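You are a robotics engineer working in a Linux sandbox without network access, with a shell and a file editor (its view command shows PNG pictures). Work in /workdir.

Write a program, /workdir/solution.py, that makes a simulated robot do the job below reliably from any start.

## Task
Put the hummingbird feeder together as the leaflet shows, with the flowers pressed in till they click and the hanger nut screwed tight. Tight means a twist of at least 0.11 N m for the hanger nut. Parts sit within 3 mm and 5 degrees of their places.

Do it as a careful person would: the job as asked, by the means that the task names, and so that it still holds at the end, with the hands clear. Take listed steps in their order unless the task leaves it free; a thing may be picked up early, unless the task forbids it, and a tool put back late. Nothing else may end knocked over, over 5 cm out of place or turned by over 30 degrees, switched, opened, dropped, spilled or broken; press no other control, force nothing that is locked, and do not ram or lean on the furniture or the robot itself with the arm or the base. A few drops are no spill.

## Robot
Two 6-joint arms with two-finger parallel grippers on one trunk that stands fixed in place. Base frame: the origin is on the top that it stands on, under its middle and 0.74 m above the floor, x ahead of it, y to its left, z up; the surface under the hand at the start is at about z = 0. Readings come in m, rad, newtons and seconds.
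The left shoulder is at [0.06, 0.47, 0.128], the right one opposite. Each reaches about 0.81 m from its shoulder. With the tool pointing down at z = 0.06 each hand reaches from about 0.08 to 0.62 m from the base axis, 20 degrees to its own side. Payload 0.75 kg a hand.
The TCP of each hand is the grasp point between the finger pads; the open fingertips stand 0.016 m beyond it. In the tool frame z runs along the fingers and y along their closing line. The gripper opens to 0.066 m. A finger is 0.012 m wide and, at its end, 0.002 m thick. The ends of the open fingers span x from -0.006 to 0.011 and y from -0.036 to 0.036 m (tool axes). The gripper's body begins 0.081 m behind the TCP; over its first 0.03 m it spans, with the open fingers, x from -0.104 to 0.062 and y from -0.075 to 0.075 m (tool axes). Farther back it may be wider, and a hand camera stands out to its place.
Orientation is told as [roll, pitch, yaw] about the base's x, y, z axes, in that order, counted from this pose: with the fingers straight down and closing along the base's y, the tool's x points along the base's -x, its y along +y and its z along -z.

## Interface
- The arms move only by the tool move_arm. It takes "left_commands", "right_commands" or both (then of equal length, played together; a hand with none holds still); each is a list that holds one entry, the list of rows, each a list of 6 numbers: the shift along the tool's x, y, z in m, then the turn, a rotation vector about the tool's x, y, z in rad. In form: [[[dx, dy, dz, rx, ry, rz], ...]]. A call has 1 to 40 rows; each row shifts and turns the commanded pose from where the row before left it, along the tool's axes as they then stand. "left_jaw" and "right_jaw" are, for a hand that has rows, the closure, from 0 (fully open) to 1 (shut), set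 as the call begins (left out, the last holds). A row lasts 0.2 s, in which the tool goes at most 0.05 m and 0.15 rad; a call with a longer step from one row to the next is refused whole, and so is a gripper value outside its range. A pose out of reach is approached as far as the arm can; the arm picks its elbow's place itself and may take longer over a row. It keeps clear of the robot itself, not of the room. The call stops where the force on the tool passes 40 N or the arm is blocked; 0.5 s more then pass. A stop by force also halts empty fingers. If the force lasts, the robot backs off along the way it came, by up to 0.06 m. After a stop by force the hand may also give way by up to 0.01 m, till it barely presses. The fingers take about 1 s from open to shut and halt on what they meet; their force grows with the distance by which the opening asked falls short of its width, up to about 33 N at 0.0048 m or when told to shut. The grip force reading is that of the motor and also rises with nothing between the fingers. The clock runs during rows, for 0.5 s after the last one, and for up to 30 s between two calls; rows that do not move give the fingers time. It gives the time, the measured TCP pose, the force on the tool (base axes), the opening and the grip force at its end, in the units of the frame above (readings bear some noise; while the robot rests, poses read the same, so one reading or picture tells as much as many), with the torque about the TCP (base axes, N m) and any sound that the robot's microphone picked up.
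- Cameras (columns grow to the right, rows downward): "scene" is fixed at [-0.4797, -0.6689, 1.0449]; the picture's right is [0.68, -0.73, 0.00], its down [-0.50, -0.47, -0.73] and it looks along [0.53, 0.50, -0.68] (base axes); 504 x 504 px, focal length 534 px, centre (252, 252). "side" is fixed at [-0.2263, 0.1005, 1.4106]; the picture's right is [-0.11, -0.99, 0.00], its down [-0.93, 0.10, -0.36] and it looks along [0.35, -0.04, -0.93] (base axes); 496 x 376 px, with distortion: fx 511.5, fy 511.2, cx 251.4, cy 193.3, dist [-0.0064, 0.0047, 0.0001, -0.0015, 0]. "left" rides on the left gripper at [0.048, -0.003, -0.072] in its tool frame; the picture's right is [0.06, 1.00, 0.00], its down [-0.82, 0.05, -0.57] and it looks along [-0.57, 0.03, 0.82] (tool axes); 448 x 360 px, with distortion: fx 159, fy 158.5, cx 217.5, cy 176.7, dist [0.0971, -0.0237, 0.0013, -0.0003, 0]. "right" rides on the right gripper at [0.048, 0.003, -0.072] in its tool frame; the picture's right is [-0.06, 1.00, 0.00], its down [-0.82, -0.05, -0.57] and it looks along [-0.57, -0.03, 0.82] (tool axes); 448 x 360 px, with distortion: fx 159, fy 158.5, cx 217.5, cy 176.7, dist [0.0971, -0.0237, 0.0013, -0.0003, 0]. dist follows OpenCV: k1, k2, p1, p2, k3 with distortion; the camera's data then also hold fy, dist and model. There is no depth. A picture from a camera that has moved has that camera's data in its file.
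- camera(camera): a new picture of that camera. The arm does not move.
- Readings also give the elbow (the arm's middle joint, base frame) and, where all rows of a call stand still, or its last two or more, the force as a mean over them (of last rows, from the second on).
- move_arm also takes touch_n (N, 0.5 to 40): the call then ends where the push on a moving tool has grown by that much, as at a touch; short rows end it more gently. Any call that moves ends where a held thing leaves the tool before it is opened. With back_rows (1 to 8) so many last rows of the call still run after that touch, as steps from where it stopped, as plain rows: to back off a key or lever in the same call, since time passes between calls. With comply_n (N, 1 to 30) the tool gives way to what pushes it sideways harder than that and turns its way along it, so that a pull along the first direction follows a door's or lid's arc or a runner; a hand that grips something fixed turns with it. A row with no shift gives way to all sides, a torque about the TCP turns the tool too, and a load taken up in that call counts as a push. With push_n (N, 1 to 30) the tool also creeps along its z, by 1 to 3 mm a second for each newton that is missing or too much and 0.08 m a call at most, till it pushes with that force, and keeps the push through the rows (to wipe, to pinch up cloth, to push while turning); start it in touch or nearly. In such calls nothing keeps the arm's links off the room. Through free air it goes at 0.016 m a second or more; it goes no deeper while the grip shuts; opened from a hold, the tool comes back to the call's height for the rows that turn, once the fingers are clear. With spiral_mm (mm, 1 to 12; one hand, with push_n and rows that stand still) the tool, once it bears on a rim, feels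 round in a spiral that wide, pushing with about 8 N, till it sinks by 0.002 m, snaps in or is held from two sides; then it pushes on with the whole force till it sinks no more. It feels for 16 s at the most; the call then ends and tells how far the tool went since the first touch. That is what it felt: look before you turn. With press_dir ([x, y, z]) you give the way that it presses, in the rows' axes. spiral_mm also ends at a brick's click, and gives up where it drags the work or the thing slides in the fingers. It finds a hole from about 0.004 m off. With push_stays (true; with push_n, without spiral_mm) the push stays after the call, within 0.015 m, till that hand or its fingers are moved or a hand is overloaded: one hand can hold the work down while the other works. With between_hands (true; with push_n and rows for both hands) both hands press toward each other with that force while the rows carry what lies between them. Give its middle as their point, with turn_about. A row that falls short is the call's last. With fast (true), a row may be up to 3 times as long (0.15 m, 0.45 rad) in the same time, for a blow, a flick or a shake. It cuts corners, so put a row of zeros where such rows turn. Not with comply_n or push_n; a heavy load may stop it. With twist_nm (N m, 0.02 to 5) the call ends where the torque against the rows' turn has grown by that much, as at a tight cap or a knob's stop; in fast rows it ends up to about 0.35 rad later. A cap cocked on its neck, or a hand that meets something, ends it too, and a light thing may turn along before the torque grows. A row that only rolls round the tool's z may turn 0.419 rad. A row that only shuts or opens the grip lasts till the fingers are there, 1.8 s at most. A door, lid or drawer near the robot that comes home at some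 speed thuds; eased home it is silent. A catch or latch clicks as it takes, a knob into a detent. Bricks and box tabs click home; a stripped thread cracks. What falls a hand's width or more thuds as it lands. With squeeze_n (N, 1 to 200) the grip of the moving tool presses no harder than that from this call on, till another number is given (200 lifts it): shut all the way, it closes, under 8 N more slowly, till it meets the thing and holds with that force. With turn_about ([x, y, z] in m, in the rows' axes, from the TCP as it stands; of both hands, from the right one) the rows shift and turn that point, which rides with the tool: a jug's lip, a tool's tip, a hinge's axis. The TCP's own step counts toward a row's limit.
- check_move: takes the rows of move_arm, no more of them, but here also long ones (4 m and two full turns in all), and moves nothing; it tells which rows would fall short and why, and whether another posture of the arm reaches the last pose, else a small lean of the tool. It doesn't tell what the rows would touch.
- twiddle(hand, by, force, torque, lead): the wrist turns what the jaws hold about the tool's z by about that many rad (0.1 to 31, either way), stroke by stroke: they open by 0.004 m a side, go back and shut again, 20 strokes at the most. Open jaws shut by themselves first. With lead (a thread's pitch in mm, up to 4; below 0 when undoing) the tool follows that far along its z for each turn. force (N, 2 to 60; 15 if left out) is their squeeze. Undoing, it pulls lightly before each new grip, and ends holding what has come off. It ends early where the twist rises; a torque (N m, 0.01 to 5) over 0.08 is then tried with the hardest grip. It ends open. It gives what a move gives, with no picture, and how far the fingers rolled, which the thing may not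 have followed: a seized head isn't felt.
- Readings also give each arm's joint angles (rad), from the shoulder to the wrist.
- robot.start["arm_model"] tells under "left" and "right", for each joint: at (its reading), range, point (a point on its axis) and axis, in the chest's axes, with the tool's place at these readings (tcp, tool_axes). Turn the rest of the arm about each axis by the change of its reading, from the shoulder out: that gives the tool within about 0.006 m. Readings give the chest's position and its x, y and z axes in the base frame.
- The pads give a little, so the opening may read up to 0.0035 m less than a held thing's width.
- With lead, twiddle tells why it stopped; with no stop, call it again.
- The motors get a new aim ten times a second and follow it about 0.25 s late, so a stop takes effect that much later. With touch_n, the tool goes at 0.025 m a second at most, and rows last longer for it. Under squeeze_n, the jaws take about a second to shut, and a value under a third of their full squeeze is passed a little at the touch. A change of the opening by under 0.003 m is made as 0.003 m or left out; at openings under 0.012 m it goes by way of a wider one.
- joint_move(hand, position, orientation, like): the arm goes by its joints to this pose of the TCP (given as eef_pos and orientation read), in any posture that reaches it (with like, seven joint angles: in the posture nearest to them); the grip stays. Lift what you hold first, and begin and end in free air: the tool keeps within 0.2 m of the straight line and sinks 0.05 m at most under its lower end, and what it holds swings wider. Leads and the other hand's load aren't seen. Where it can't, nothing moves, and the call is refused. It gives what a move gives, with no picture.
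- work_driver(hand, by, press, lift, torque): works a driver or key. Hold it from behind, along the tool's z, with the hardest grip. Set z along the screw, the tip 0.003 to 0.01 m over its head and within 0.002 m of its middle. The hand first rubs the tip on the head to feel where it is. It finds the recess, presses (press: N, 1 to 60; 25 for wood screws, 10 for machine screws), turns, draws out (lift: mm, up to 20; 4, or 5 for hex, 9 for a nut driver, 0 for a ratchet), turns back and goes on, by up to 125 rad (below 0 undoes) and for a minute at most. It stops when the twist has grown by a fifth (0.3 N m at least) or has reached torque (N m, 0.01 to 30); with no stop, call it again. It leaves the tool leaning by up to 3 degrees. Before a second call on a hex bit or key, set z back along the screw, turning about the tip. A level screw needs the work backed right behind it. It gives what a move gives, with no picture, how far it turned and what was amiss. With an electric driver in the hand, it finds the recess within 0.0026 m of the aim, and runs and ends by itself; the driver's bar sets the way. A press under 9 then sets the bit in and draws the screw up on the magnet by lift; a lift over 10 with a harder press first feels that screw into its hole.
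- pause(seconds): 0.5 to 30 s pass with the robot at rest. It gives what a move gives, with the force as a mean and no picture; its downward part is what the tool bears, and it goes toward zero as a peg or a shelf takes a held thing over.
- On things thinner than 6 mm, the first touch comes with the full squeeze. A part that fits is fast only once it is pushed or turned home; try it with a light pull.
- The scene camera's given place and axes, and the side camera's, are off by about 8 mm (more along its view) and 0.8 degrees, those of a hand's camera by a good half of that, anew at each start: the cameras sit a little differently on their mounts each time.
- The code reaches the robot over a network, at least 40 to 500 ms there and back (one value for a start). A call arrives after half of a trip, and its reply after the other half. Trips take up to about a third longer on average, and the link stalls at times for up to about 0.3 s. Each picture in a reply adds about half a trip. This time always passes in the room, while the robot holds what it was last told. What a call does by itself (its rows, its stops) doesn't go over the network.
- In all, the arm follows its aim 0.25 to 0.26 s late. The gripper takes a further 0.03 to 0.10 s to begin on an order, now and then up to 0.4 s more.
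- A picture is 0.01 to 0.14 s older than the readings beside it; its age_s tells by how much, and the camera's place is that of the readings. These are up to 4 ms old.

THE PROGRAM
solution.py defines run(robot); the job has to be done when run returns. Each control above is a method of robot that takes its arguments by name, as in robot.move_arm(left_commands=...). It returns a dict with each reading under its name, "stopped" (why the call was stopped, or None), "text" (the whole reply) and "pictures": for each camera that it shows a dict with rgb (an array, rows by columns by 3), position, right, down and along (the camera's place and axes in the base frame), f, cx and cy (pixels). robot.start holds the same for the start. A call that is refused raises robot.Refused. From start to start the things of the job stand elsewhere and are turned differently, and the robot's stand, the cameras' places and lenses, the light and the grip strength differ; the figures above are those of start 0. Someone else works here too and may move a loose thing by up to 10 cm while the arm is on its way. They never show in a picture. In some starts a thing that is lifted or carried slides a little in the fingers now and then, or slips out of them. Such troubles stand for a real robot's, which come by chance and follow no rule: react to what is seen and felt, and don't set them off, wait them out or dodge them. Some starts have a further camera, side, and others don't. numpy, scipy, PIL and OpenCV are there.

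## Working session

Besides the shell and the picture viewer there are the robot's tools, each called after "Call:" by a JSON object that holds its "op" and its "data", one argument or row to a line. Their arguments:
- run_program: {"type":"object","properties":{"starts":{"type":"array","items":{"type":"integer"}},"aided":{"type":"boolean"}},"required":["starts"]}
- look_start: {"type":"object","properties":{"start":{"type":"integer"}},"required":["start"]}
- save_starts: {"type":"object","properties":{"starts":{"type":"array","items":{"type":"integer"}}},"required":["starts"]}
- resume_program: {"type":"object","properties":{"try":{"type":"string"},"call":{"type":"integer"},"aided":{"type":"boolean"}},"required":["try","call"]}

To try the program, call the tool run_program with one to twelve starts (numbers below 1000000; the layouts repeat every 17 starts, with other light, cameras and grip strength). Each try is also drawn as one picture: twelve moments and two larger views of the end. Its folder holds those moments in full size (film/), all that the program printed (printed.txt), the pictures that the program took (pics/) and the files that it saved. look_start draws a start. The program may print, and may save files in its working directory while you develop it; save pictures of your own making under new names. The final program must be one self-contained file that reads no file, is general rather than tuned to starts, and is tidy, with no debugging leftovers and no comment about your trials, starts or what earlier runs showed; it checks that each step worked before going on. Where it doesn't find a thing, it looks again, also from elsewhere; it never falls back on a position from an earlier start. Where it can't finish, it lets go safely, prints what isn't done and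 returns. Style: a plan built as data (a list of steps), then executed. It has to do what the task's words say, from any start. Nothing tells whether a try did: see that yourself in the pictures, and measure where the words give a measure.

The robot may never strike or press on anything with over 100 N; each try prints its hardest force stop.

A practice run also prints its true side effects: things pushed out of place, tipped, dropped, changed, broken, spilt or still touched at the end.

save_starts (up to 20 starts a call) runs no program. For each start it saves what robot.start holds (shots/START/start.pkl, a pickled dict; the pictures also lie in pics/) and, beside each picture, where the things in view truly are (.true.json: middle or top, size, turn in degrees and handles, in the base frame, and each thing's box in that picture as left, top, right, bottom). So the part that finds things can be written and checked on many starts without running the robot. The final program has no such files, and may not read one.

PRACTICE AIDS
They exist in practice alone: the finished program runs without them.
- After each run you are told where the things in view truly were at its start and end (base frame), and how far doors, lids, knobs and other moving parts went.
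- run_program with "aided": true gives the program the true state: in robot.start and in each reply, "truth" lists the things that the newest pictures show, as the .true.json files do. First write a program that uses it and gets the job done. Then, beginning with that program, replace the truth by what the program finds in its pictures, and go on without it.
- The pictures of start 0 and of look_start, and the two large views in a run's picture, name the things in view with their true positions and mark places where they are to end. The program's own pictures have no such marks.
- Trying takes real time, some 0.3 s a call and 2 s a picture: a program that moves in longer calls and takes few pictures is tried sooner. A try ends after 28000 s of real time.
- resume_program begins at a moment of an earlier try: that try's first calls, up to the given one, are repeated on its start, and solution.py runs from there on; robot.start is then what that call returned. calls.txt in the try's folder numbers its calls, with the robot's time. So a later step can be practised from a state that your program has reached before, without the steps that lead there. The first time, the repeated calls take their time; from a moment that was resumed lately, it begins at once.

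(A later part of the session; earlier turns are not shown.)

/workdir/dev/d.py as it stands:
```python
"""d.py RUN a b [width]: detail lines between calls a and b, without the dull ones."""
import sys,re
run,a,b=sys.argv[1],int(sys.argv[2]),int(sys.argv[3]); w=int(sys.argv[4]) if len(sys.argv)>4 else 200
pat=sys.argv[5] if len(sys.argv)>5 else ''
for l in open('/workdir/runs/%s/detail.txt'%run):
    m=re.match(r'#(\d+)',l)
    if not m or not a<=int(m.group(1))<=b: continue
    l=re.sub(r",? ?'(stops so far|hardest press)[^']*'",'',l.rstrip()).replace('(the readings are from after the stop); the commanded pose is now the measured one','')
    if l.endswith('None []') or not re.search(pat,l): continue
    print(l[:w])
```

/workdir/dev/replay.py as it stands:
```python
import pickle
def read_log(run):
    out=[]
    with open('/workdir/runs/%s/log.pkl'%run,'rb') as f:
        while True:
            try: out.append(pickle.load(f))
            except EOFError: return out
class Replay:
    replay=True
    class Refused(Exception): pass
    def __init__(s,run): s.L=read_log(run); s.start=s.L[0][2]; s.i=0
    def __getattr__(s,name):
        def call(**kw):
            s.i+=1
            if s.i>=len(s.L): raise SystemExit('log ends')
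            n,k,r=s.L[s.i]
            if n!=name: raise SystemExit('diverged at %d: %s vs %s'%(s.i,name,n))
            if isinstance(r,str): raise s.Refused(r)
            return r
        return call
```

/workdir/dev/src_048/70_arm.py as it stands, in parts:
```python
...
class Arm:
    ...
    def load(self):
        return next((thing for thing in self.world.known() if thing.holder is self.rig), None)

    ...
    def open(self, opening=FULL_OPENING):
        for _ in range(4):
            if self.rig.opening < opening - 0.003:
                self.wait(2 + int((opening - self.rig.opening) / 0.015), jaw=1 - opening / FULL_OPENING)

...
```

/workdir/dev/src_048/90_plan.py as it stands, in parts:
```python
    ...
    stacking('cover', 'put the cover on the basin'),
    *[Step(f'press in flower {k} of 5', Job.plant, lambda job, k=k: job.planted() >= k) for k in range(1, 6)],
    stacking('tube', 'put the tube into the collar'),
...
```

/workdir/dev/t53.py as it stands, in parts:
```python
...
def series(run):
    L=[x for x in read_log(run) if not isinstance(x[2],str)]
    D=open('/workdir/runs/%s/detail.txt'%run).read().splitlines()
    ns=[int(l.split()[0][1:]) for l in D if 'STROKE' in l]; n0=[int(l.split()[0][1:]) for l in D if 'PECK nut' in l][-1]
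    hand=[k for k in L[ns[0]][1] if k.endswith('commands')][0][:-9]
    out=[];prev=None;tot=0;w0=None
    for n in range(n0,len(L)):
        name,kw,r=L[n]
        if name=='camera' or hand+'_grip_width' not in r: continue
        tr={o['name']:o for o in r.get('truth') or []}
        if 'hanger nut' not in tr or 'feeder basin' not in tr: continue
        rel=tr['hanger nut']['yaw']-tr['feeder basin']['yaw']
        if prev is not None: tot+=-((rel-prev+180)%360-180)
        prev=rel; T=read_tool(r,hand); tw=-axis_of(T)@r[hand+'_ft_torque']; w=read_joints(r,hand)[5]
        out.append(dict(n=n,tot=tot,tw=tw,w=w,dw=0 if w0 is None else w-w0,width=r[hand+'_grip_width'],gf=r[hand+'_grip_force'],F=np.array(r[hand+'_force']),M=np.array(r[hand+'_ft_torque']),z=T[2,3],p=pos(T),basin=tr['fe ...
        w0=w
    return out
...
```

View /tmp/a.png

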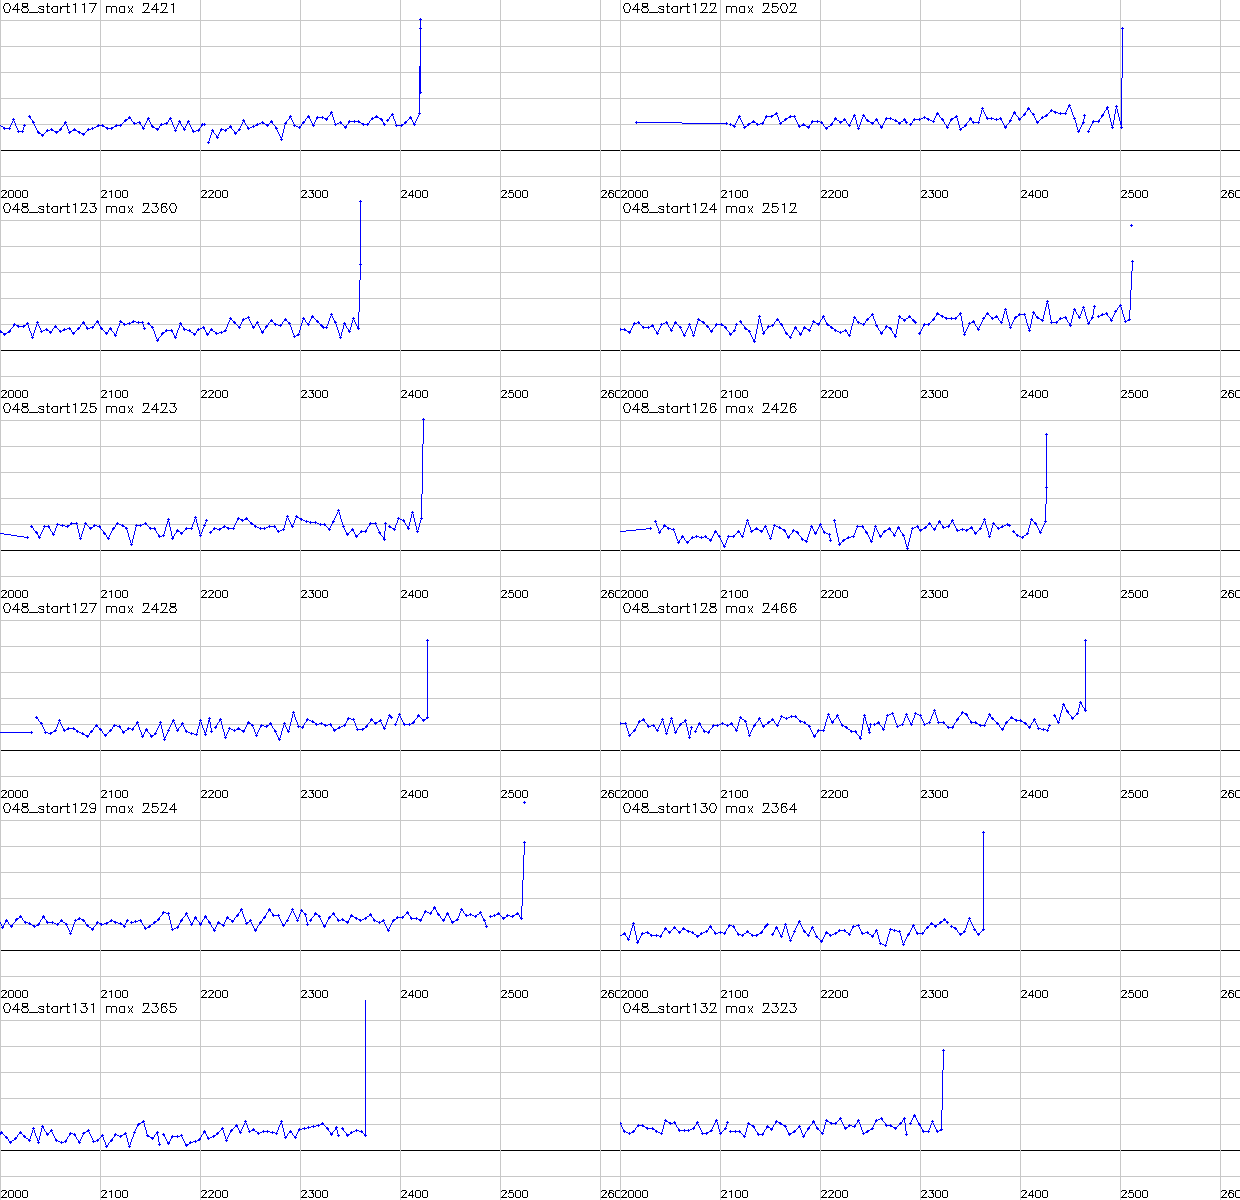

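Call:
{"op": "run_program", "data": {
  "starts": [133,134,135,136,137,138,139,140,141,142,143,144],
  "aided": true
}}

```text
start 133: the program ran to its end; ended at 1235 s after 850 calls; force stops 0; side effects: none; picture: runs/049_start133/film.png
truly, at the start (base frame, m): feeder basin middle [0.355, 0.059, 0.097], turned -90.0 degrees; feeder cover middle [0.249, 0.387, 0.014], turned -109.0 degrees; nectar tube middle [0.174, 0.105, 0.043], turned -93.0 degrees; tube stopper middle [0.174, 0.219, 0.009], turned -107.0 degrees; rain shade middle [0.414, -0.165, 0.021], turned -85.0 degrees; ant moat middle [0.443, -0.336, 0.011], turned 32.0 degrees; feeding flower middle [0.164, 0.038, 0.013], turned -19.0 degrees; feeding flower middle [0.483, -0.017, 0.013], turned -157.0 degrees; feeding flower middle [0.27, -0.357, 0.013], turned -131.0 degrees; feeding flower middle [0.367, -0.279, 0.013], turned 13.0 degrees; feeding flower middle [0.181, -0.026, 0.013], turned -131.0 degrees; hanger nut middle [0.049, -0.192, 0.014], turned -43.0 degrees; flower rack middle [0.26, -0.135, 0.011], turned -90.0 degrees; leaflet middle [0.601, 0.264, 0.133], turned -102.0 degrees
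truly, at the end (base frame, m): feeder basin middle [0.328, 0.082, 0.097], turned 82.0 degrees; feeder cover middle [0.327, 0.082, 0.032], turned 80.0 degrees; nectar tube middle [0.327, 0.083, 0.073], turned -130.0 degrees; tube stopper middle [0.327, 0.082, 0.117], turned -70.0 degrees; rain shade middle [0.327, 0.082, 0.139], turned -90.0 degrees; ant moat middle [0.327, 0.082, 0.171], turned 160.0 degrees; feeding flower middle [0.37, 0.104, 0.033], turned 39.0 degrees; feeding flower middle [0.32, 0.13, 0.033], turned 39.0 degrees; feeding flower middle [0.28, 0.091, 0.033], turned 109.0 degrees; feeding flower middle [0.36, 0.048, 0.033], turned 60.0 degrees; feeding flower middle [0.304, 0.04, 0.033], turned 50.0 degrees; hanger nut middle [0.327, 0.081, 0.2], turned -74.0 degrees
The feeder is put together.

start 134: the program ran to its end; ended at 1256 s after 896 calls; force stops 0; side effects: none; picture: runs/049_start134/film.png
truly, at the start (base frame, m): feeder basin middle [0.34, 0.127, 0.097], turned -98.0 degrees; feeder cover middle [0.372, 0.387, 0.014], turned -44.0 degrees; nectar tube middle [0.224, 0.394, 0.043], turned 136.0 degrees; tube stopper middle [0.116, 0.258, 0.009], turned 10.0 degrees; rain shade middle [0.582, -0.097, 0.021], turned 82.0 degrees; ant moat middle [0.43, -0.242, 0.011], turned 21.0 degrees; feeding flower middle [0.185, 0.149, 0.013], turned -66.0 degrees; feeding flower middle [0.167, -0.121, 0.013], turned -60.0 degrees; feeding flower middle [0.508, 0.023, 0.013], turned 10.0 degrees; feeding flower middle [0.314, -0.203, 0.013], turned -151.0 degrees; feeding flower middle [0.338, -0.143, 0.013], turned -158.0 degrees; hanger nut middle [0.101, -0.157, 0.014], turned 104.0 degrees; flower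 rack middle [0.26, -0.085, 0.011], turned -90.0 degrees; leaflet middle [0.613, 0.328, 0.133], turned -89.0 degrees
truly, at the end (base frame, m): feeder basin middle [0.338, 0.14, 0.097], turned 9.0 degrees; feeder cover middle [0.338, 0.14, 0.032], turned 0.0 degrees; nectar tube middle [0.338, 0.141, 0.073], turned -176.0 degrees; tube stopper middle [0.337, 0.14, 0.117], turned 88.0 degrees; rain shade middle [0.337, 0.14, 0.139], turned 112.0 degrees; ant moat middle [0.337, 0.14, 0.171], turned -14.0 degrees; feeding flower middle [0.293, 0.155, 0.033], turned 76.0 degrees; feeding flower middle [0.338, 0.188, 0.033], turned -43.0 degrees; feeding flower middle [0.366, 0.101, 0.033], turned -160.0 degrees; feeding flower middle [0.31, 0.101, 0.033], turned 113.0 degrees; feeding flower middle [0.384, 0.155, 0.033], turned 144.0 degrees; hanger nut middle [0.337, 0.14, 0.2], turned -66.0 degrees
The feeder is put together.

start 135: the program ran to its end; ended at 1496 s after 1053 calls; force stops 0; side effects: none; picture: runs/049_start135/film.png
truly, at the start (base frame, m): feeder basin middle [0.41, 0.121, 0.097], turned -94.0 degrees; feeder cover middle [0.241, 0.33, 0.014], turned 26.0 degrees; nectar tube middle [0.417, 0.279, 0.043], turned -121.0 degrees; tube stopper middle [0.442, 0.459, 0.009], turned -69.0 degrees; rain shade middle [0.5, -0.111, 0.021], turned 97.0 degrees; ant moat middle [0.14, -0.344, 0.011], turned -89.0 degrees; feeding flower middle [0.165, 0.159, 0.013], turned 173.0 degrees; feeding flower middle [0.265, 0.148, 0.013], turned -67.0 degrees; feeding flower middle [0.459, -0.265, 0.013], turned -125.0 degrees; feeding flower middle [0.277, -0.33, 0.013], turned 52.0 degrees; feeding flower middle [0.189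, -0.061, 0.013], turned -173.0 degrees; hanger nut middle [0.39, -0.301, 0.014], turned -33.0 degrees; flower rack middle [0.26, -0.085, 0.011], turned -90.0 degrees; leaflet middle [0.629, 0.301, 0.133], turned -91.0 degrees
truly, at the end (base frame, m): feeder basin middle [0.4, 0.149, 0.097], turned -175.0 degrees; feeder cover middle [0.401, 0.149, 0.032], turned 112.0 degrees; nectar tube middle [0.401, 0.149, 0.073], turned -166.0 degrees; rain shade middle [0.401, 0.149, 0.139], turned 82.0 degrees; ant moat middle [0.401, 0.149, 0.171], turned -139.0 degrees; feeding flower middle [0.448, 0.137, 0.033], turned -123.0 degrees; feeding flower middle [0.37, 0.185, 0.033], turned -170.0 degrees; feeding flower middle [0.357, 0.131, 0.033], turned 177.0 degrees; feeding flower middle [0.405, 0.101, 0.033], turned 36.0 degrees; feeding flower middle [0.426, 0.19, 0.033], turned -157.0 degrees; hanger nut middle [0.401, 0.149, 0.2], turned -61.0 degrees
#828 Setback: the nut's eye wasn't gripped
The feeder is put together.

start 136: the program ran to its end; ended at 1159 s after 874 calls; force stops 0; side effects: none; picture: runs/049_start136/film.png
truly, at the start (base frame, m): feeder basin middle [0.361, 0.018, 0.097], turned -89.0 degrees; feeder cover middle [0.385, 0.259, 0.014], turned -126.0 degrees; nectar tube middle [0.229, 0.282, 0.043], turned -33.0 degrees; tube stopper middle [0.215, 0.419, 0.009], turned 100.0 degrees; rain shade middle [0.513, -0.276, 0.021], turned 132.0 degrees; ant moat middle [0.167, -0.239, 0.011], turned 109.0 degrees; feeding flower middle [0.18, -0.147, 0.013], turned 135.0 degrees; feeding flower middle [0.17, -0.326, 0.013], turned -78.0 degrees; feeding flower middle [0.365, -0.368, 0.013], turned -115.0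 degrees; feeding flower middle [0.504, -0.061, 0.013], turned -60.0 degrees; feeding flower middle [0.322, -0.294, 0.013], turned -163.0 degrees; hanger nut middle [0.278, -0.418, 0.014], turned -64.0 degrees; flower rack middle [0.26, -0.185, 0.011], turned -90.0 degrees; leaflet middle [0.628, 0.239, 0.133], turned -93.0 degrees
truly, at the end (base frame, m): feeder basin middle [0.357, 0.095, 0.097], turned 49.0 degrees; feeder cover middle [0.358, 0.095, 0.032], turned -25.0 degrees; nectar tube middle [0.357, 0.095, 0.073], turned -26.0 degrees; tube stopper middle [0.357, 0.095, 0.117], turned -170.0 degrees; rain shade middle [0.357, 0.095, 0.139], turned 146.0 degrees; ant moat middle [0.357, 0.095, 0.171], turned -157.0 degrees; feeding flower middle [0.405, 0.09, 0.033], turned 115.0 degrees; feeding flower middle [0.322, 0.128, 0.033], turned 101.0 degrees; feeding flower middle [0.316, 0.072, 0.033], turned -119.0 degrees; feeding flower middle [0.378, 0.139, 0.033], turned 116.0 degrees; feeding flower middle [0.367, 0.048, 0.033], turned -18.0 degrees; hanger nut middle [0.356, 0.095, 0.2], turned -68.0 degrees
The feeder is put together.

start 137: the program ran to its end; ended at 1402 s after 873 calls; force stops 0; side effects: none; picture: runs/049_start137/film.png
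truly, at the start (base frame, m): feeder basin middle [0.355, -0.141, 0.097], turned -90.0 degrees; feeder cover middle [0.373, 0.092, 0.014], turned -126.0 degrees; nectar tube middle [0.183, 0.059, 0.043], turned -111.0 degrees; tube stopper middle [0.205, 0.238, 0.009], turned -110.0 degrees; rain shade middle [0.524, -0.349, 0.021], turned -91.0 degrees; ant moat middle [0.361, -0.496, 0.011], turned 85.0 degrees; feeding flower middle [0.172, -0.094, 0.013], turned 96.0 degrees; feeding flower middle [0.42, -0.521, 0.013], turned 0.0 degrees; feeding flower middle [0.465, -0.476, 0.013], turned 167.0 degrees; feeding flower middle [0.478, -0.231, 0.013], turned 109.0 degrees; feeding flower middle [0.345, -0.298, 0.013], turned -17.0 degrees; hanger nut middle [0.076, -0.239, 0.014], turned -168.0 degrees; flower rack middle [0.248, -0.341, 0.011], turned -89.0 degrees; leaflet middle [0.657, 0.032, 0.133], turned -91.0 degrees
truly, at the end (base frame, m): feeder basin middle [0.362, -0.117, 0.097], turned -167.0 degrees; feeder cover middle [0.362, -0.116, 0.032], turned 118.0 degrees; nectar tube middle [0.362, -0.117, 0.073], turned -138.0 degrees; tube stopper middle [0.362, -0.118, 0.117], turned -21.0 degrees; rain shade middle [0.362, -0.118, 0.139], turned -44.0 degrees; ant moat middle [0.362, -0.117, 0.171], turned -37.0 degrees; feeding flower middle [0.383, -0.073, 0.033], turned 111.0 degrees; feeding flower middle [0.371, -0.164, 0.033], turned -151.0 degrees; feeding flower middle [0.327, -0.083, 0.033], turned 55.0 degrees; feeding flower middle [0.32, -0.139, 0.033], turned 149.0 degrees; feeding flower middle [0.41, -0.123, 0.033], turned -24.0 degrees; hanger nut middle [0.363, -0.117, 0.2], turned 27.0 degrees; flower rack middle [0.248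, -0.341, 0.011], turned -89.0 degrees
#296 Setback: the basin slipped out of the fingers
#592 Setback: the nut slipped out of the fingers
The feeder is put together.

start 138: the program ran to its end; ended at 1468 s after 926 calls; force stops 0; side effects: none; picture: runs/049_start138/film.png
truly, at the start (base frame, m): feeder basin middle [0.287, 0.017, 0.097], turned -161.0 degrees; feeder cover middle [0.219, 0.345, 0.014], turned 105.0 degrees; nectar tube middle [0.16, 0.188, 0.043], turned -91.0 degrees; tube stopper middle [0.401, 0.265, 0.009], turned 75.0 degrees; rain shade middle [0.373, -0.202, 0.021], turned -177.0 degrees; ant moat middle [0.038, -0.301, 0.011], turned 105.0 degrees; feeding flower middle [0.302, -0.409, 0.013], turned -107.0 degrees; feeding flower middle [0.321, -0.49, 0.013], turned -35.0 degrees; feeding flower middle [0.122, -0.247, 0.013], turned -5.0 degrees; feeding flower middle [0.11, -0.328, 0.013], turned 92.0 degrees; feeding flower middle [0.251, -0.498, 0.013], turned 71.0 degrees; hanger nut middle [0.238, -0.442, 0.014], turned -28.0 degrees; flower rack middle [0.21, -0.235, 0.011], turned -90.0 degrees; leaflet middle [0.595, 0.149, 0.133], turned -87.0 degrees
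truly, at the end (base frame, m): feeder basin middle [0.296, 0.061, 0.097], turned 8.0 degrees; feeder cover middle [0.296, 0.06, 0.032], turned -68.0 degrees; nectar tube middle [0.295, 0.06, 0.073], turned -66.0 degrees; tube stopper middle [0.294, 0.06, 0.117], turned 44.0 degrees; rain shade middle [0.294, 0.06, 0.139], turned -178.0 degrees; ant moat middle [0.294, 0.06, 0.171], turned 0.0 degrees; feeding flower middle [0.326, 0.023, 0.033], turned 128.0 degrees; feeding flower middle [0.27, 0.02, 0.033], turned 175.0 degrees; feeding flower middle [0.293, 0.108, 0.033], turned 107.0 degrees; feeding flower middle [0.34, 0.078, 0.033], turned 68.0 degrees; feeding flower middle [0.249, 0.072, 0.033], turned -161.0 degrees; hanger nut middle [0.295, 0.06, 0.2], turned 101.0 degrees; flower rack middle [0.21, -0.235, 0.011], turned -90.0 degrees
The feeder is put together.

start 139: the program ran to its end; ended at 1186 s after 838 calls; force stops 0; side effects: none; picture: runs/049_start139/film.png
truly, at the start (base frame, m): feeder basin middle [0.394, -0.065, 0.097], turned -75.0 degrees; feeder cover middle [0.167, 0.26, 0.014], turned -112.0 degrees; nectar tube middle [0.344, 0.299, 0.043], turned -81.0 degrees; tube stopper middle [0.355, 0.139, 0.009], turned 0.0 degrees; rain shade middle [0.53, -0.296, 0.021], turned -103.0 degrees; ant moat middle [0.063, -0.231, 0.011], turned 80.0 degrees; feeding flower middle [0.31, -0.394, 0.013], turned 168.0 degrees; feeding flower middle [0.321, -0.524, 0.013], turned -73.0 degrees; feeding flower middle [0.47, -0.444, 0.013], turned -168.0 degrees; feeding flower middle [0.205, -0.186, 0.013], turned 91.0 degrees; feeding flower middle [0.342, -0.327, 0.013], turned -167.0 degrees; hanger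 nut middle [0.412, -0.507, 0.014], turned -11.0 degrees; flower rack middle [0.26, -0.285, 0.011], turned -90.0 degrees; leaflet middle [0.651, 0.09, 0.133], turned -87.0 degrees
truly, at the end (base frame, m): feeder basin middle [0.397, -0.134, 0.097], turned 93.0 degrees; feeder cover middle [0.398, -0.135, 0.032], turned 161.0 degrees; nectar tube middle [0.397, -0.135, 0.073], turned -52.0 degrees; tube stopper middle [0.397, -0.136, 0.117], turned 67.0 degrees; rain shade middle [0.397, -0.136, 0.139], turned -52.0 degrees; ant moat middle [0.397, -0.136, 0.171], turned -150.0 degrees; feeding flower middle [0.437, -0.107, 0.033], turned -119.0 degrees; feeding flower middle [0.35, -0.134, 0.033], turned 60.0 degrees; feeding flower middle [0.382, -0.18, 0.033], turned 10.0 degrees; feeding flower middle [0.383, -0.089, 0.033], turned -156.0 degrees; feeding flower middle [0.436, -0.163, 0.033], turned 132.0 degrees; hanger nut middle [0.397, -0.135, 0.2], turned -151.0 degrees; flower rack middle [0.26, -0.285, 0.011], turned -90.0 degrees
The feeder is put together.

start 140: the program ran to its end; ended at 1428 s after 891 calls; force stops 0; side effects: none; picture: runs/049_start140/film.png
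truly, at the start (base frame, m): feeder basin middle [0.267, 0.026, 0.097], turned -89.0 degrees; feeder cover middle [0.205, 0.286, 0.014], turned 9.0 degrees; nectar tube middle [0.226, 0.453, 0.043], turned 165.0 degrees; tube stopper middle [0.344, 0.294, 0.009], turned -90.0 degrees; rain shade middle [0.557, -0.24, 0.021], turned -175.0 degrees; ant moat middle [0.435, -0.453, 0.011], turned 94.0 degrees; feeding flower middle [0.111, -0.286, 0.013], turned -57.0 degrees; feeding flower middle [0.136, -0.054, 0.013], turned 146.0 degrees; feeding flower middle [0.257, -0.14, 0.013], turned 54.0 degrees; feeding flower middle [0.196, -0.452, 0.013], turned -114.0 degrees; feeding flower middle [0.397, -0.14, 0.013], turned -94.0 degrees; hanger nut middle [0.303, -0.382, 0.014], turned -46.0 degrees; leaflet middle [0.539, 0.147, 0.133], turned -88.0 degrees; flower rack middle [0.287, -0.223, 0.011], turned -99.0 degrees
truly, at the end (base frame, m): feeder basin middle [0.231, 0.066, 0.097], turned 73.0 degrees; feeder cover middle [0.23, 0.065, 0.032], turned -79.0 degrees; nectar tube middle [0.229, 0.065, 0.073], turned -10.0 degrees; tube stopper middle [0.23, 0.064, 0.117], turned -91.0 degrees; rain shade middle [0.23, 0.064, 0.139], turned -109.0 degrees; ant moat middle [0.23, 0.064, 0.171], turned -89.0 degrees; feeding flower middle [0.277, 0.074, 0.033], turned -75.0 degrees; feeding flower middle [0.187, 0.086, 0.033], turned -85.0 degrees; feeding flower middle [0.236, 0.113, 0.033], turned -35.0 degrees; feeding flower middle [0.197, 0.03, 0.033], turned -59.0 degrees; feeding flower middle [0.253, 0.023, 0.033], turned 71.0 degrees; hanger nut middle [0.231, 0.065, 0.2], turned -89.0 degrees; flower rack middle [0.287, -0.223, 0.011], turned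 -99.0 degrees
#185 Setback: the right arm has no free way
The feeder is put together.

start 141: the program ran to its end; ended at 1636 s after 967 calls; force stops 0; side effects: none; picture: runs/049_start141/film.png
truly, at the start (base frame, m): feeder basin middle [0.333, 0.029, 0.097], turned -98.0 degrees; feeder cover middle [0.197, 0.243, 0.014], turned 79.0 degrees; nectar tube middle [0.203, 0.453, 0.043], turned -178.0 degrees; tube stopper middle [0.345, 0.458, 0.009], turned -86.0 degrees; rain shade middle [0.496, -0.204, 0.021], turned 88.0 degrees; ant moat middle [0.343, -0.364, 0.011], turned -7.0 degrees; feeding flower middle [0.171, -0.364, 0.013], turned 55.0 degrees; feeding flower middle [0.183, -0.001, 0.013], turned 47.0 degrees; feeding flower middle [0.203, -0.225, 0.013], turned 35.0 degrees; feeding flower middle [0.193, -0.126, 0.013], turned 19.0 degrees; feeding flower middle [0.312, -0.218, 0.013], turned 41.0 degrees; hanger nut middle [0.247, -0.4, 0.014], turned 144.0 degrees; flower rack middle [0.26, -0.185, 0.011], turned -90.0 degrees; leaflet middle [0.619, 0.239, 0.133], turned -83.0 degrees
truly, at the end (base frame, m): feeder basin middle [0.317, 0.055, 0.097], turned -29.0 degrees; feeder cover middle [0.315, 0.055, 0.032], turned -172.0 degrees; nectar tube middle [0.315, 0.055, 0.073], turned -75.0 degrees; tube stopper middle [0.315, 0.055, 0.117], turned 30.0 degrees; rain shade middle [0.315, 0.055, 0.139], turned 95.0 degrees; ant moat middle [0.316, 0.054, 0.171], turned -150.0 degrees; feeding flower middle [0.272, 0.034, 0.033], turned -106.0 degrees; feeding flower middle [0.281, 0.09, 0.033], turned 120.0 degrees; feeding flower middle [0.322, 0.008, 0.033], turned -47.0 degrees; feeding flower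 middle [0.337, 0.098, 0.033], turned -48.0 degrees; feeding flower middle [0.362, 0.047, 0.033], turned 29.0 degrees; hanger nut middle [0.316, 0.055, 0.2], turned -74.0 degrees
#246 Setback: the flower doesn't go in
The feeder is put together.

start 142: the program ran to its end; ended at 1209 s after 907 calls; force stops 0; side effects: none; picture: runs/049_start142/film.png
truly, at the start (base frame, m): feeder basin middle [0.251, -0.03, 0.097], turned -87.0 degrees; feeder cover middle [0.215, 0.181, 0.014], turned -88.0 degrees; nectar tube middle [0.045, 0.14, 0.043], turned 150.0 degrees; tube stopper middle [0.129, 0.339, 0.009], turned -43.0 degrees; rain shade middle [0.439, -0.259, 0.021], turned -99.0 degrees; ant moat middle [0.407, -0.395, 0.011], turned 24.0 degrees; feeding flower middle [0.119, -0.065, 0.013], turned -6.0 degrees; feeding flower middle [0.301, -0.405, 0.013], turned -70.0 degrees; feeding flower middle [0.066, -0.206, 0.013], turned 16.0 degrees; feeding flower middle [0.071, -0.318, 0.013], turned -64.0 degrees; feeding flower middle [0.308, -0.48, 0.013], turned 123.0 degrees; hanger nut middle [0.001, -0.305, 0.014], turned -3.0 degrees; leaflet middle [0.496, 0.145, 0.133], turned -91.0 degrees; flower rack middle [0.16, -0.235, 0.011], turned -90.0 degrees
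truly, at the end (base frame, m): feeder basin middle [0.249, -0.034, 0.097], turned -90.0 degrees; feeder cover middle [0.249, -0.033, 0.032], turned -91.0 degrees; nectar tube middle [0.249, -0.034, 0.073], turned 171.0 degrees; tube stopper middle [0.249, -0.034, 0.117], turned 45.0 degrees; rain shade middle [0.249, -0.034, 0.139], turned -100.0 degrees; ant moat middle [0.249, -0.034, 0.171], turned 62.0 degrees; feeding flower middle [0.264, 0.012, 0.033], turned 20.0 degrees; feeding flower middle [0.21, -0.005, 0.033], turned 155.0 degrees; feeding flower middle [0.263, -0.079, 0.033], turned -34.0 degrees; feeding flower middle [0.21, -0.061, 0.033], turned 81.0 degrees; feeding flower middle [0.297, -0.034, 0.033], turned 71.0 degrees; hanger nut middle [0.249, -0.033, 0.2], turned -126.0 degrees; flower rack middle [0.16, -0.235, 0.011], turned -90.0 degrees
The feeder is put together.

start 143: the program ran to its end; ended at 1230 s after 859 calls; force stops 0; side effects: none; picture: runs/049_start143/film.png
truly, at the start (base frame, m): feeder basin middle [0.37, 0.02, 0.097], turned -95.0 degrees; feeder cover middle [0.439, 0.382, 0.014], turned -1.0 degrees; nectar tube middle [0.398, 0.229, 0.043], turned -170.0 degrees; tube stopper middle [0.269, 0.39, 0.009], turned -156.0 degrees; rain shade middle [0.457, -0.182, 0.021], turned 89.0 degrees; ant moat middle [0.275, -0.33, 0.011], turned 90.0 degrees; feeding flower middle [0.12, -0.224, 0.013], turned 36.0 degrees; feeding flower middle [0.269, -0.254, 0.013], turned -105.0 degrees; feeding flower middle [0.217, -0.392, 0.013], turned -69.0 degrees; feeding flower middle [0.207, -0.002, 0.013], turned -2.0 degrees; feeding flower middle [0.454, -0.316, 0.013], turned 66.0 degrees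; hanger nut middle [0.346, -0.449, 0.014], turned -56.0 degrees; flower rack middle [0.202, -0.173, 0.011], turned -75.0 degrees; leaflet middle [0.644, 0.142, 0.133], turned -88.0 degrees
truly, at the end (base frame, m): feeder basin middle [0.366, 0.089, 0.097], turned -176.0 degrees; feeder cover middle [0.368, 0.088, 0.032], turned -104.0 degrees; nectar tube middle [0.368, 0.088, 0.073], turned 153.0 degrees; tube stopper middle [0.367, 0.088, 0.117], turned -71.0 degrees; rain shade middle [0.367, 0.088, 0.139], turned 89.0 degrees; ant moat middle [0.367, 0.088, 0.171], turned 9.0 degrees; feeding flower middle [0.393, 0.129, 0.033], turned 177.0 degrees; feeding flower middle [0.323, 0.07, 0.033], turned 82.0 degrees; feeding flower middle [0.371, 0.04, 0.033], turned -134.0 degrees; feeding flower middle [0.414, 0.076, 0.033], turned -52.0 degrees; feeding flower middle [0.337, 0.125, 0.033], turned -156.0 degrees; hanger nut middle [0.367, 0.089, 0.2], turned 116.0 degrees
The feeder is put together.

start 144: the program ran to its end; ended at 1196 s after 908 calls; force stops 0; side effects: none; picture: runs/049_start144/film.png
truly, at the start (base frame, m): feeder basin middle [0.355, 0.059, 0.097], turned -90.0 degrees; feeder cover middle [0.251, 0.307, 0.014], turned -93.0 degrees; nectar tube middle [0.106, 0.314, 0.043], turned 65.0 degrees; tube stopper middle [0.448, 0.207, 0.009], turned -124.0 degrees; rain shade middle [0.512, -0.173, 0.021], turned -118.0 degrees; ant moat middle [0.472, -0.359, 0.011], turned 119.0 degrees; feeding flower middle [0.194, 0.053, 0.013], turned -4.0 degrees; feeding flower middle [0.481, 0.11, 0.013], turned 12.0 degrees; feeding flower middle [0.327, -0.165, 0.013], turned 76.0 degrees; feeding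 flower middle [0.219, -0.289, 0.013], turned 108.0 degrees; feeding flower middle [0.175, -0.175, 0.013], turned -100.0 degrees; hanger nut middle [0.302, -0.351, 0.014], turned -141.0 degrees; flower rack middle [0.207, -0.122, 0.011], turned -70.0 degrees; leaflet middle [0.64, 0.293, 0.133], turned -89.0 degrees
truly, at the end (base frame, m): feeder basin middle [0.367, 0.078, 0.097], turned 68.0 degrees; feeder cover middle [0.366, 0.076, 0.032], turned 70.0 degrees; nectar tube middle [0.367, 0.077, 0.073], turned 114.0 degrees; tube stopper middle [0.367, 0.077, 0.117], turned -152.0 degrees; rain shade middle [0.367, 0.077, 0.139], turned -120.0 degrees; ant moat middle [0.367, 0.077, 0.171], turned -78.0 degrees; feeding flower middle [0.412, 0.089, 0.033], turned -31.0 degrees; feeding flower middle [0.336, 0.038, 0.033], turned 145.0 degrees; feeding flower middle [0.368, 0.124, 0.033], turned -121.0 degrees; feeding flower middle [0.321, 0.093, 0.033], turned -53.0 degrees; feeding flower middle [0.393, 0.036, 0.033], turned 4.0 degrees; hanger nut middle [0.366, 0.077, 0.2], turned 109.0 degrees
The feeder is put together.
```

```bash
cd /workdir/dev; cat > t80.py <<'E'
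from sn import *
import sys
for run in sys.argv[1:]:
    L=[x for x in read_log(run) if not isinstance(x[2],str)]
    steps={int(l.split()[0][1:]):l.split('STEP')[1].split('True')[0].strip()[:22] for l in open('/workdir/runs/%s/detail.txt'%run) if 'STEP' in l}
    last=None; out=[]; on=False
    for n,(name,kw,r) in enumerate(L):
        tr={o['name']:o for o in r.get('truth') or []}
        if 'feeder cover' in tr and 'feeder basin' in tr and np.linalg.norm(np.subtract(tr['feeder cover']['centre'],tr['feeder basin']['centre'])[:2])<.01 and tr['feeder cover']['centre'][2]<.06:
            rel=(tr['feeder cover']['yaw']-tr['feeder basin']['yaw']+36)%72-36
            if last is None or abs(rel-last)>1.9: out.append('#%d:%d'%(n,rel)); last=rel
        if n in steps and last is not None: out.append('['+steps[n].replace('press in ','').replace('put the ','')[:8]+']')
    print(run,' '.join(out))
E
python3 t80.py $(ls ../runs | grep '^04[89]'); ls /workdir/start0/pics; python3 - <<'E'
import json
d=json.load(open('/workdir/shots/0/pics/000_scene.true.json')) if __import__('os').path.exists('/workdir/shots/0/pics/000_scene.true.json') else None
print(json.dumps(d)[:1500])
E
```

```text
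048_start117 #94:0 [cover on] [flower 1] #201:-2 #207:0 [flower 2] #243:-2 [flower 3] [flower 4] [flower 5] [tube int] [stopper ] [move the] [ant moat] #625:-10 [screw th] [look the]
048_start122 #92:1 [cover on] [flower 1] [flower 2] #217:3 [flower 3] #238:1 #270:3 #272:1 [flower 4] [flower 5] [tube int] [stopper ] [rain sha] #498:3 [move the] [ant moat] [screw th] [look the]
048_start123 #92:0 #99:2 [cover on] [flower 1] [flower 2] [flower 3] [flower 4] #298:0 #304:2 [flower 5] [tube int] [stopper ] #427:0 [rain sha] [move the] [ant moat] [screw th] [look the]
048_start124 #90:0 [cover on] [flower 1] [flower 2] [flower 3] [flower 4] #320:2 [flower 5] [tube int] [stopper ] [rain sha] [move the] [ant moat] [screw th] [look the]
048_start125 #90:0 [cover on] [flower 1] #162:-2 [flower 2] [flower 3] #237:0 [flower 4] [flower 5] [tube int] [stopper ] #412:-2 [move the] [ant moat] [screw th] [look the]
048_start126 #95:0 #106:-2 [cover on] [flower 1] #174:0 [flower 2] #203:-2 [flower 3] [flower 4] #319:0 [flower 5] [tube int] [stopper ] [rain sha] [move the] [ant moat] [screw th] [look the]
048_start127 #101:2 [cover on] [flower 1] [flower 2] [flower 3] [flower 4] #265:0 [flower 5] [tube int] [stopper ] [move the] [ant moat] [screw th] [look the]
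048_start128 #90:0 [cover on] #132:-2 [flower 1] #174:0 [flower 2] #216:-2 [flower 3] #245:0 [flower 4] [flower 5] [tube int] [stopper ] [move the] [ant moat] [screw th] [look the]
048_start129 #122:-1 [cover on] #171:1 [flower 1] [flower 2] [flower 3] [flower 4] #360:-1 [flower 5] [tube int] [stopper ] [rain sha] [move the] [ant moat] [screw th] [look the]
048_start130 #106:0 [cover on] [flower 1] [flower 2] #209:2 #217:0 [flower 3] [flower 4] #319:2 #320:0 [flower 5] [tube int] [stopper ] [rain sha] [move the] [ant moat] [screw th] [look the]
048_start131 #94:0 [cover on] [flower 1] [flower 2] [flower 3] [flower 4] [flower 5] [tube int] [stopper ] [rain sha] [move the] [ant moat] [screw th] [look the]
048_start132 #122:0 [cover on] #168:2 [flower 1] [flower 2] [flower 3] #293:0 [flower 4] [flower 5] [tube int] [stopper ] [rain sha] [move the] [ant moat] [screw th] [look the]
049_start133 #89:0 [cover on] [flower 1] #172:-2 [flower 2] [flower 3] [flower 4] [flower 5] [tube int] [stopper ] [rain sha] [move the] [ant moat] [screw th] [look the]
049_start134 #94:0 [cover on] #140:-2 [flower 1] [flower 2] #239:2 [flower 3] [flower 4] [flower 5] [tube int] [stopper ] [move the] #505:0 [ant moat] #606:-9 [screw th] [look the]
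049_start135 #118:0 [cover on] #162:3 [flower 1] #201:1 [flower 2] #238:3 [flower 3] [flower 4] #330:0 [flower 5] [tube int] [stopper ] [rain sha] [move the] [ant moat] [screw th] [look the]
049_start136 #87:3 #99:1 [cover on] [flower 1] #174:-1 [flower 2] #198:1 [flower 3] #222:-1 [flower 4] [flower 5] [tube int] [stopper ] [rain sha] [move the] [ant moat] [screw th] [look the]
049_start137 #95:-2 [cover on] [flower 1] [flower 2] [flower 3] [flower 4] [flower 5] [tube int] [stopper ] [rain sha] [move the] [ant moat] [screw th] [look the]
049_start138 #103:2 #121:0 #131:-2 [cover on] [flower 1] [flower 2] [flower 3] [flower 4] [flower 5] [tube int] [stopper ] [rain sha] #501:0 [move the] [ant moat] #626:-4 [screw th] [look the]
049_start139 #86:0 #97:-2 [cover on] [flower 1] #174:-4 [flower 2] [flower 3] [flower 4] [flower 5] [tube int] [stopper ] #456:-2 [rain sha] [move the] [ant moat] #593:-4 [screw th] [look the]
049_start140 #93:0 [cover on] [flower 1] [flower 2] [flower 3] #264:-2 [flower 4] #278:0 [flower 5] [tube int] [stopper ] [move the] [ant moat] #602:-9 [screw th] [look the]
049_start141 #93:0 [cover on] [flower 1] #243:2 [flower 2] [flower 3] [flower 4] [flower 5] [tube int] [stopper ] [rain sha] [move the] [ant moat] [screw th] [look the]
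049_start142 #93:0 [cover on] #131:-2 [flower 1] [flower 2] [flower 3] [flower 4] [flower 5] [tube int] [stopper ] #442:0 [move the] [ant moat] [screw th] [look the]
049_start143 #92:0 [cover on] #134:-2 [flower 1] [flower 2] [flower 3] [flower 4] #275:0 [flower 5] [tube int] [stopper ] [rain sha] [move the] [ant moat] [screw th] [look the]
049_start144 #93:0 [cover on] [flower 1] [flower 2] #200:2 [flower 3] [flower 4] [flower 5] [tube int] [stopper ] [rain sha] [move the] [ant moat] [screw th] [look the]
000_left.json
000_left.png
000_right.json
000_right.png
000_scene.json
000_scene.png
000_side.json
000_side.png
{"time_s": 0.0, "things": [{"name": "feeder basin", "centre": [0.361, 0.019, 0.097], "size": [0.185, 0.186, 0.195], "yaw": -89.0, "tilt": 0, "foot_top_z": [0.0, 0.195], "box": [239, 211, 306, 286]}, {"name": "feeder cover", "centre": [0.384, 0.259, 0.014], "size": [0.138, 0.138, 0.027], "yaw": -126.0, "tilt": 0, "foot_top_z": [0.0, 0.027], "box": [196, 207, 241, 237]}, {"name": "nectar tube", "centre": [0.229, 0.282, 0.043], "size": [0.05, 0.05, 0.085], "yaw": -33.0, "tilt": 0, "foot_top_z": [0.0, 0.085], "box": [163, 217, 183, 251]}, {"name": "tube stopper", "centre": [0.214, 0.419, 0.009], "size": [0.054, 0.054, 0.017], "yaw": 100.0, "tilt": 0, "foot_top_z": [0.0, 0.017], "box": [131, 217, 150, 231]}, {"name": "rain shade", "centre": [0.513, -0.276, 0.021], "size": [0.15, 0.15, 0.041], "yaw": 132.0, "tilt": 0, "foot_top_z": [0.0, 0.041], "box": [387, 273, 422, 312]}, {"name": "ant moat", "centre": [0.167, -0.239, 0.011], "size": [0.044, 0.044, 0.022], "yaw": 109.0, "tilt": 0, "foot_top_z": [0.0, 0.022], "box": [291, 348, 310, 368]}, {"name": "feeding flower", "centre": [0.18, -0.147, 0.013], "size": [0.027, 0.026, 0.025], "yaw": 135.0, "tilt": 0, "foot_top_z":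 [0.0, 0.025], "box": [269, 325, 280, 337]}, {"name": "feeding flower", "centre": [0.17, -0.326, 0.013], "size": [0.027, 0.026, 0.025], "yaw": -78.0, "tilt": 0, "foot_top_z": [0.0, 0.025], "box": [326, 370, 338, 382]}, {"name": "feeding flower", "centre": [0.365, -0.368, 0.013], "size": [0.027, 0.026, 0.025], "yaw": -1
```

```bash
cd /workdir/dev; cat > t81.py <<'E'
from sn import *
import sys
run=sys.argv[1]; L=[x for x in read_log(run) if not isinstance(x[2],str)]
for n in range(int(sys.argv[2]),int(sys.argv[3])):
    name,kw,r=L[n]; tr={o['name']:o for o in r.get('truth') or []}
    h=[k for k in kw if k.endswith('commands')]; h=h[0][:-9] if h else None
    print(n,name[:4],h and (np.round(np.array(r[h+'_eef_pos'])*1e3,1),round(r[h+'_grip_width']*1e3,1),r[h+'_force'],round(r[h+'_joint angles'][-1],2)),' '.join('%s %s y%d t%d'%(k.split()[1][:3],np.int32(np.array(o['centre'])*1e3+.5),o['yaw'],o['tilt']) for k,o in tr.items() if k in('feeder basin','feeder cover','hanger nut','rain shade')))
E
python3 t81.py 049_start134 590 622 | cut -c1-250; python3 d.py 049_start134 575 625 200
```

```text
590 move (array([335.9, 135.8, 220.9]), 26.4, [3.8, -2.9, 0.7], -1.15) bas [338 131  97] y-26 t0 cov [337 131  33] y-26 t0 sha [337 132 140] y100 t0 nut [333 132 220] y-166 t0
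591 move (array([337.8, 134.1, 218.9]), 26.4, [-2.5, 2.3, -1.1], -1.15) bas [338 131  97] y-26 t0 cov [337 131  33] y-26 t0 sha [337 132 140] y100 t0 nut [335 131 218] y-166 t1
592 move (array([339.2, 134.1, 216.2]), 26.4, [-1.8, 2.5, -1.1], -1.15) bas [338 131  97] y-26 t0 cov [337 131  33] y-26 t0 sha [337 132 140] y100 t0 nut [336 131 215] y-166 t0
593 move (array([338.8, 134.9, 213.8]), 26.4, [-2.2, 1.6, -2.0], -1.15) bas [338 131  97] y-26 t0 cov [337 131  33] y-26 t0 sha [337 132 140] y100 t0 nut [336 132 213] y-166 t0
594 move (array([339.7, 135.4, 212. ]), 26.4, [-3.4, 3.2, -2.7], -1.15) bas [338 131  97] y-26 t0 cov [337 131  33] y-26 t0 sha [337 132 140] y100 t0 nut [337 132 211] y-166 t1
595 move (array([340.6, 134.6, 210.4]), 26.4, [6.3, -5.7, 1.3], -1.15) bas [338 131  97] y-26 t0 cov [337 131  33] y-26 t0 sha [337 132 140] y100 t0 nut [338 131 209] y-166 t0
596 move (array([339. , 135.7, 208. ]), 26.4, [-3.1, 1.8, -0.5], -1.15) bas [337 132  97] y-26 t0 cov [336 132  33] y-26 t0 sha [336 133 140] y100 t0 nut [336 132 207] y-166 t0
597 move (array([339.1, 135.6, 207.9]), 26.4, [-2.5, 1.2, 4.6], -1.15) bas [337 132  97] y-26 t0 cov [336 132  33] y-26 t0 sha [336 133 140] y100 t0 nut [336 132 207] y-165 t0
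598 move (array([339.1, 135.5, 207.9]), 26.4, [-0.5, 1.6, -1.8], -1.15) bas [337 132  97] y-26 t0 cov [336 132  33] y-26 t0 sha [336 133 140] y101 t0 nut [336 132 207] y-165 t0
599 move (array([338.9, 135.4, 208. ]), 39.2, [-0.3, 0.3, -1.5], -1.15) bas [337 132  97] y-26 t0 cov [336 132  33] y-26 t0 sha [336 133 140] y101 t0 nut [336 132 207] y-165 t0
600 move (array([339. , 135.6, 208.2]), 39.2, [-0.3, 0.2, -0.4], 1.99) bas [337 132  97] y-26 t0 cov [336 132  33] y-26 t0 sha [336 133 140] y101 t0 nut [336 132 207] y-165 t0
601 move (array([338.9, 135.7, 208.3]), 39.2, [-0.7, 0.6, -1.2], 1.99) bas [337 132  97] y-26 t0 cov [336 132  33] y-26 t0 sha [336 133 140] y101 t0 nut [336 132 207] y-165 t0
602 came None bas [337 132  97] y-26 t0 cov [336 132  33] y-26 t0 sha [336 133 140] y101 t0 nut [336 132 207] y-165 t0
603 move (array([337.6, 136.3, 223.8]), 39.2, [-0.2, -0.2, -2.2], 1.99) bas [337 132  97] y-26 t0 cov [336 132  33] y-26 t0 sha [336 133 140] y101 t0 nut [336 132 207] y-165 t0
604 move (array([340.2, 132.4, 224.2]), 39.2, [-0.9, 0.9, -0.3], 1.99) bas [337 132  97] y-26 t0 cov [336 132  33] y-26 t0 sha [336 133 140] y101 t0 nut [336 132 207] y-165 t0
605 move (array([338.6, 134.6, 223.2]), 39.2, [-3.1, 3.3, -1.2], 1.99) bas [337 132  97] y-26 t0 cov [336 132  33] y-26 t0 sha [336 133 140] y101 t0 nut [336 132 207] y-165 t0
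606 move (array([338.7, 135.1, 223.5]), 2.8, [-1.7, 3.0, 0.1], 1.99) bas [336 133  98] y31 t1 cov [336 134  34] y22 t1 sha [335 132 141] y135 t1 nut [336 131 208] y-115 t1
607 move (array([339.4, 136.2, 222.9]), 2.8, [2.5, -1.0, 9.4], 1.99) bas [337 134  98] y31 t1 cov [336 134  33] y22 t1 sha [336 133 140] y135 t1 nut [336 132 207] y-115 t1
608 move (array([339.5, 136.5, 222.6]), 2.8, [0.3, 0.1, 1.9], 0.41) bas [336 135  98] y31 t0 cov [336 135  33] y22 t0 sha [335 136 140] y134 t0 nut [335 135 207] y155 t0
609 move (array([335.3, 135.5, 221.9]), 2.8, [-2.3, -0.3, 5.2], -1.19) bas [335 136  98] y28 t0 cov [334 136  33] y19 t0 sha [334 136 140] y131 t0 nut [334 136 206] y63 t0
610 move (array([335.5, 136.7, 222.5]), 2.8, [-0.7, 0.6, 6.4], -2.79) bas [335 135  98] y28 t1 cov [335 136  33] y19 t1 sha [335 135 140] y131 t1 nut [335 134 207] y-29 t1
611 move (array([335.5, 137.4, 222.2]), 2.8, [1.1, -1.8, 1.2], -2.79) bas [335 136  98] y28 t1 cov [335 136  33] y18 t1 sha [335 135 140] y131 t1 nut [335 134 207] y-30 t1
612 move (array([335.4, 137.3, 222.2]), 39.8, [1.5, -2.0, 1.1], -2.79) bas [335 137  97] y28 t0 cov [335 136  33] y18 t0 sha [333 137 140] y131 t0 nut [334 136 206] y-30 t0
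613 move (array([335. , 137.9, 222.3]), 39.8, [-0.6, 1.6, -0.5], 0.34) bas [335 137  97] y28 t0 cov [335 136  33] y18 t0 sha [333 137 140] y131 t0 nut [334 136 206] y-30 t0
614 move (array([335. , 137.4, 222.4]), 39.8, [1.0, -2.2, 0.5], 0.35) bas [335 137  97] y28 t0 cov [335 136  33] y18 t0 sha [333 137 140] y131 t0 nut [334 136 206] y-30 t0
615 came None bas [335 137  97] y28 t0 cov [335 136  33] y18 t0 sha [333 137 140] y131 t0 nut [334 136 206] y-30 t0
616 move (array([339.1, 135. , 221.8]), 39.8, [-3.0, 5.1, -2.4], 0.35) bas [335 137  97] y28 t0 cov [335 136  33] y18 t0 sha [333 137 140] y131 t0 nut [334 136 206] y-30 t0
617 move (array([340.6, 135.4, 221.6]), 2.8, [-4.8, 5.0, 0.1], 0.35) bas [335 136  98] y28 t0 cov [335 136  33] y18 t0 sha [334 136 140] y131 t0 nut [334 136 206] y-29 t0
618 move (array([340.6, 135.7, 221.5]), 2.8, [0.0, -0.4, 4.9], 0.35) bas [335 136  97] y28 t0 cov [335 136  33] y18 t0 sha [334 136 140] y131 t0 nut [334 136 206] y-29 t0
619 move (array([336.4, 133.5, 221.8]), 2.8, [-2.0, -1.2, 6.3], -1.24) bas [336 136  98] y27 t1 cov [335 137  33] y18 t1 sha [335 136 140] y131 t1 nut [336 136 206] y-120 t1
620 move (array([342.1, 138.1, 222.2]), 2.8, [-0.8, 2.7, 3.7], -2.79) bas [346 136  99] y17 t1 cov [346 137  34] y7 t1 sha [344 136 141] y120 t1 nut [344 134 206] y152 t1
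621 move (array([342.4, 138.5, 222. ]), 2.8, [0.8, 0.9, -1.4], -2.79) bas [346 136  98] y17 t1 cov [346 137  34] y7 t1 sha [345 136 141] y120 t1 nut [345 134 206] y151 t1
#578 look left w26.4 ba0.77 sh0.95 mo0.90 nu0.93 MISS  nut@left p[-2.3  0.3 20.3] tilt 0.5 az 160 spin 12.2 sup 0.93/0.42 TRUE [366, 132, 236] foot 0.217 tilt 1
#581 look left w26.4 sh0.97 mo1.00 nu0.86 MISS  nut@left p[-2.2  0.3 20.1] tilt 0.3 az 128 spin 12.2 sup 0.86/0.37 TRUE [337, 133, 225] foot 0.206 tilt 1
#588   PECK nut aim [ 5.9 -2.8  9.1] got [ 6.2 -3.   9.1] False F [5.3, -6.3, 5.3]
#595   PECK nut aim [0. 0. 7.] got [ 0.8 -0.9  2.8] True F [6.3, -5.7, 1.3]
#598   press 0 True [343.1 141.9 199.3] F [-0.5, 1.6, -1.8]
#602 look left w39.2 sh0.92 mo0.88 nu0.92 MISS
#607   press 4 True [342.  138.7 208.9] F [2.5, -1.0, 9.4]
#611   press 0 True [337.8 140.  208.2] F [1.1, -1.8, 1.2]
#611 STROKE 0:-58/-156(-0,210.5,39.2) 97:111/153(2,224.7,2.8) 186:78/137(5,223.9,2.8) 278:58/114(6,224.5,2.8) nut@basin p[  0.2   0.5 187.4] tilt 0.1 az 102 spin -30.0 sup 0.92/1.00 TRUE [335, 134, 20
#615 look left w39.8 sh0.93 nu0.61 MISS mo
#618   press 4 True [343.2 138.  207.7] F [0.0, -0.4, 4.9]
#621   press 0 True [345.  140.9 208.2] F [0.8, 0.9, -1.4]
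#621 STROKE 279:-59/-177(-0,224.3,39.8) 368:109/92(6,224.0,2.8) 446:67/142(4,224.4,2.8) nut@basin p[  0.5   0.5 186.3] tilt 0.1 az 91 spin -30.0 sup 0.61/1.00 TRUE [345, 134, 206] foot 0.187 tilt 1 17
#625 look left w39.8 sh0.87 mo0.81 nu0.89 MISS
```

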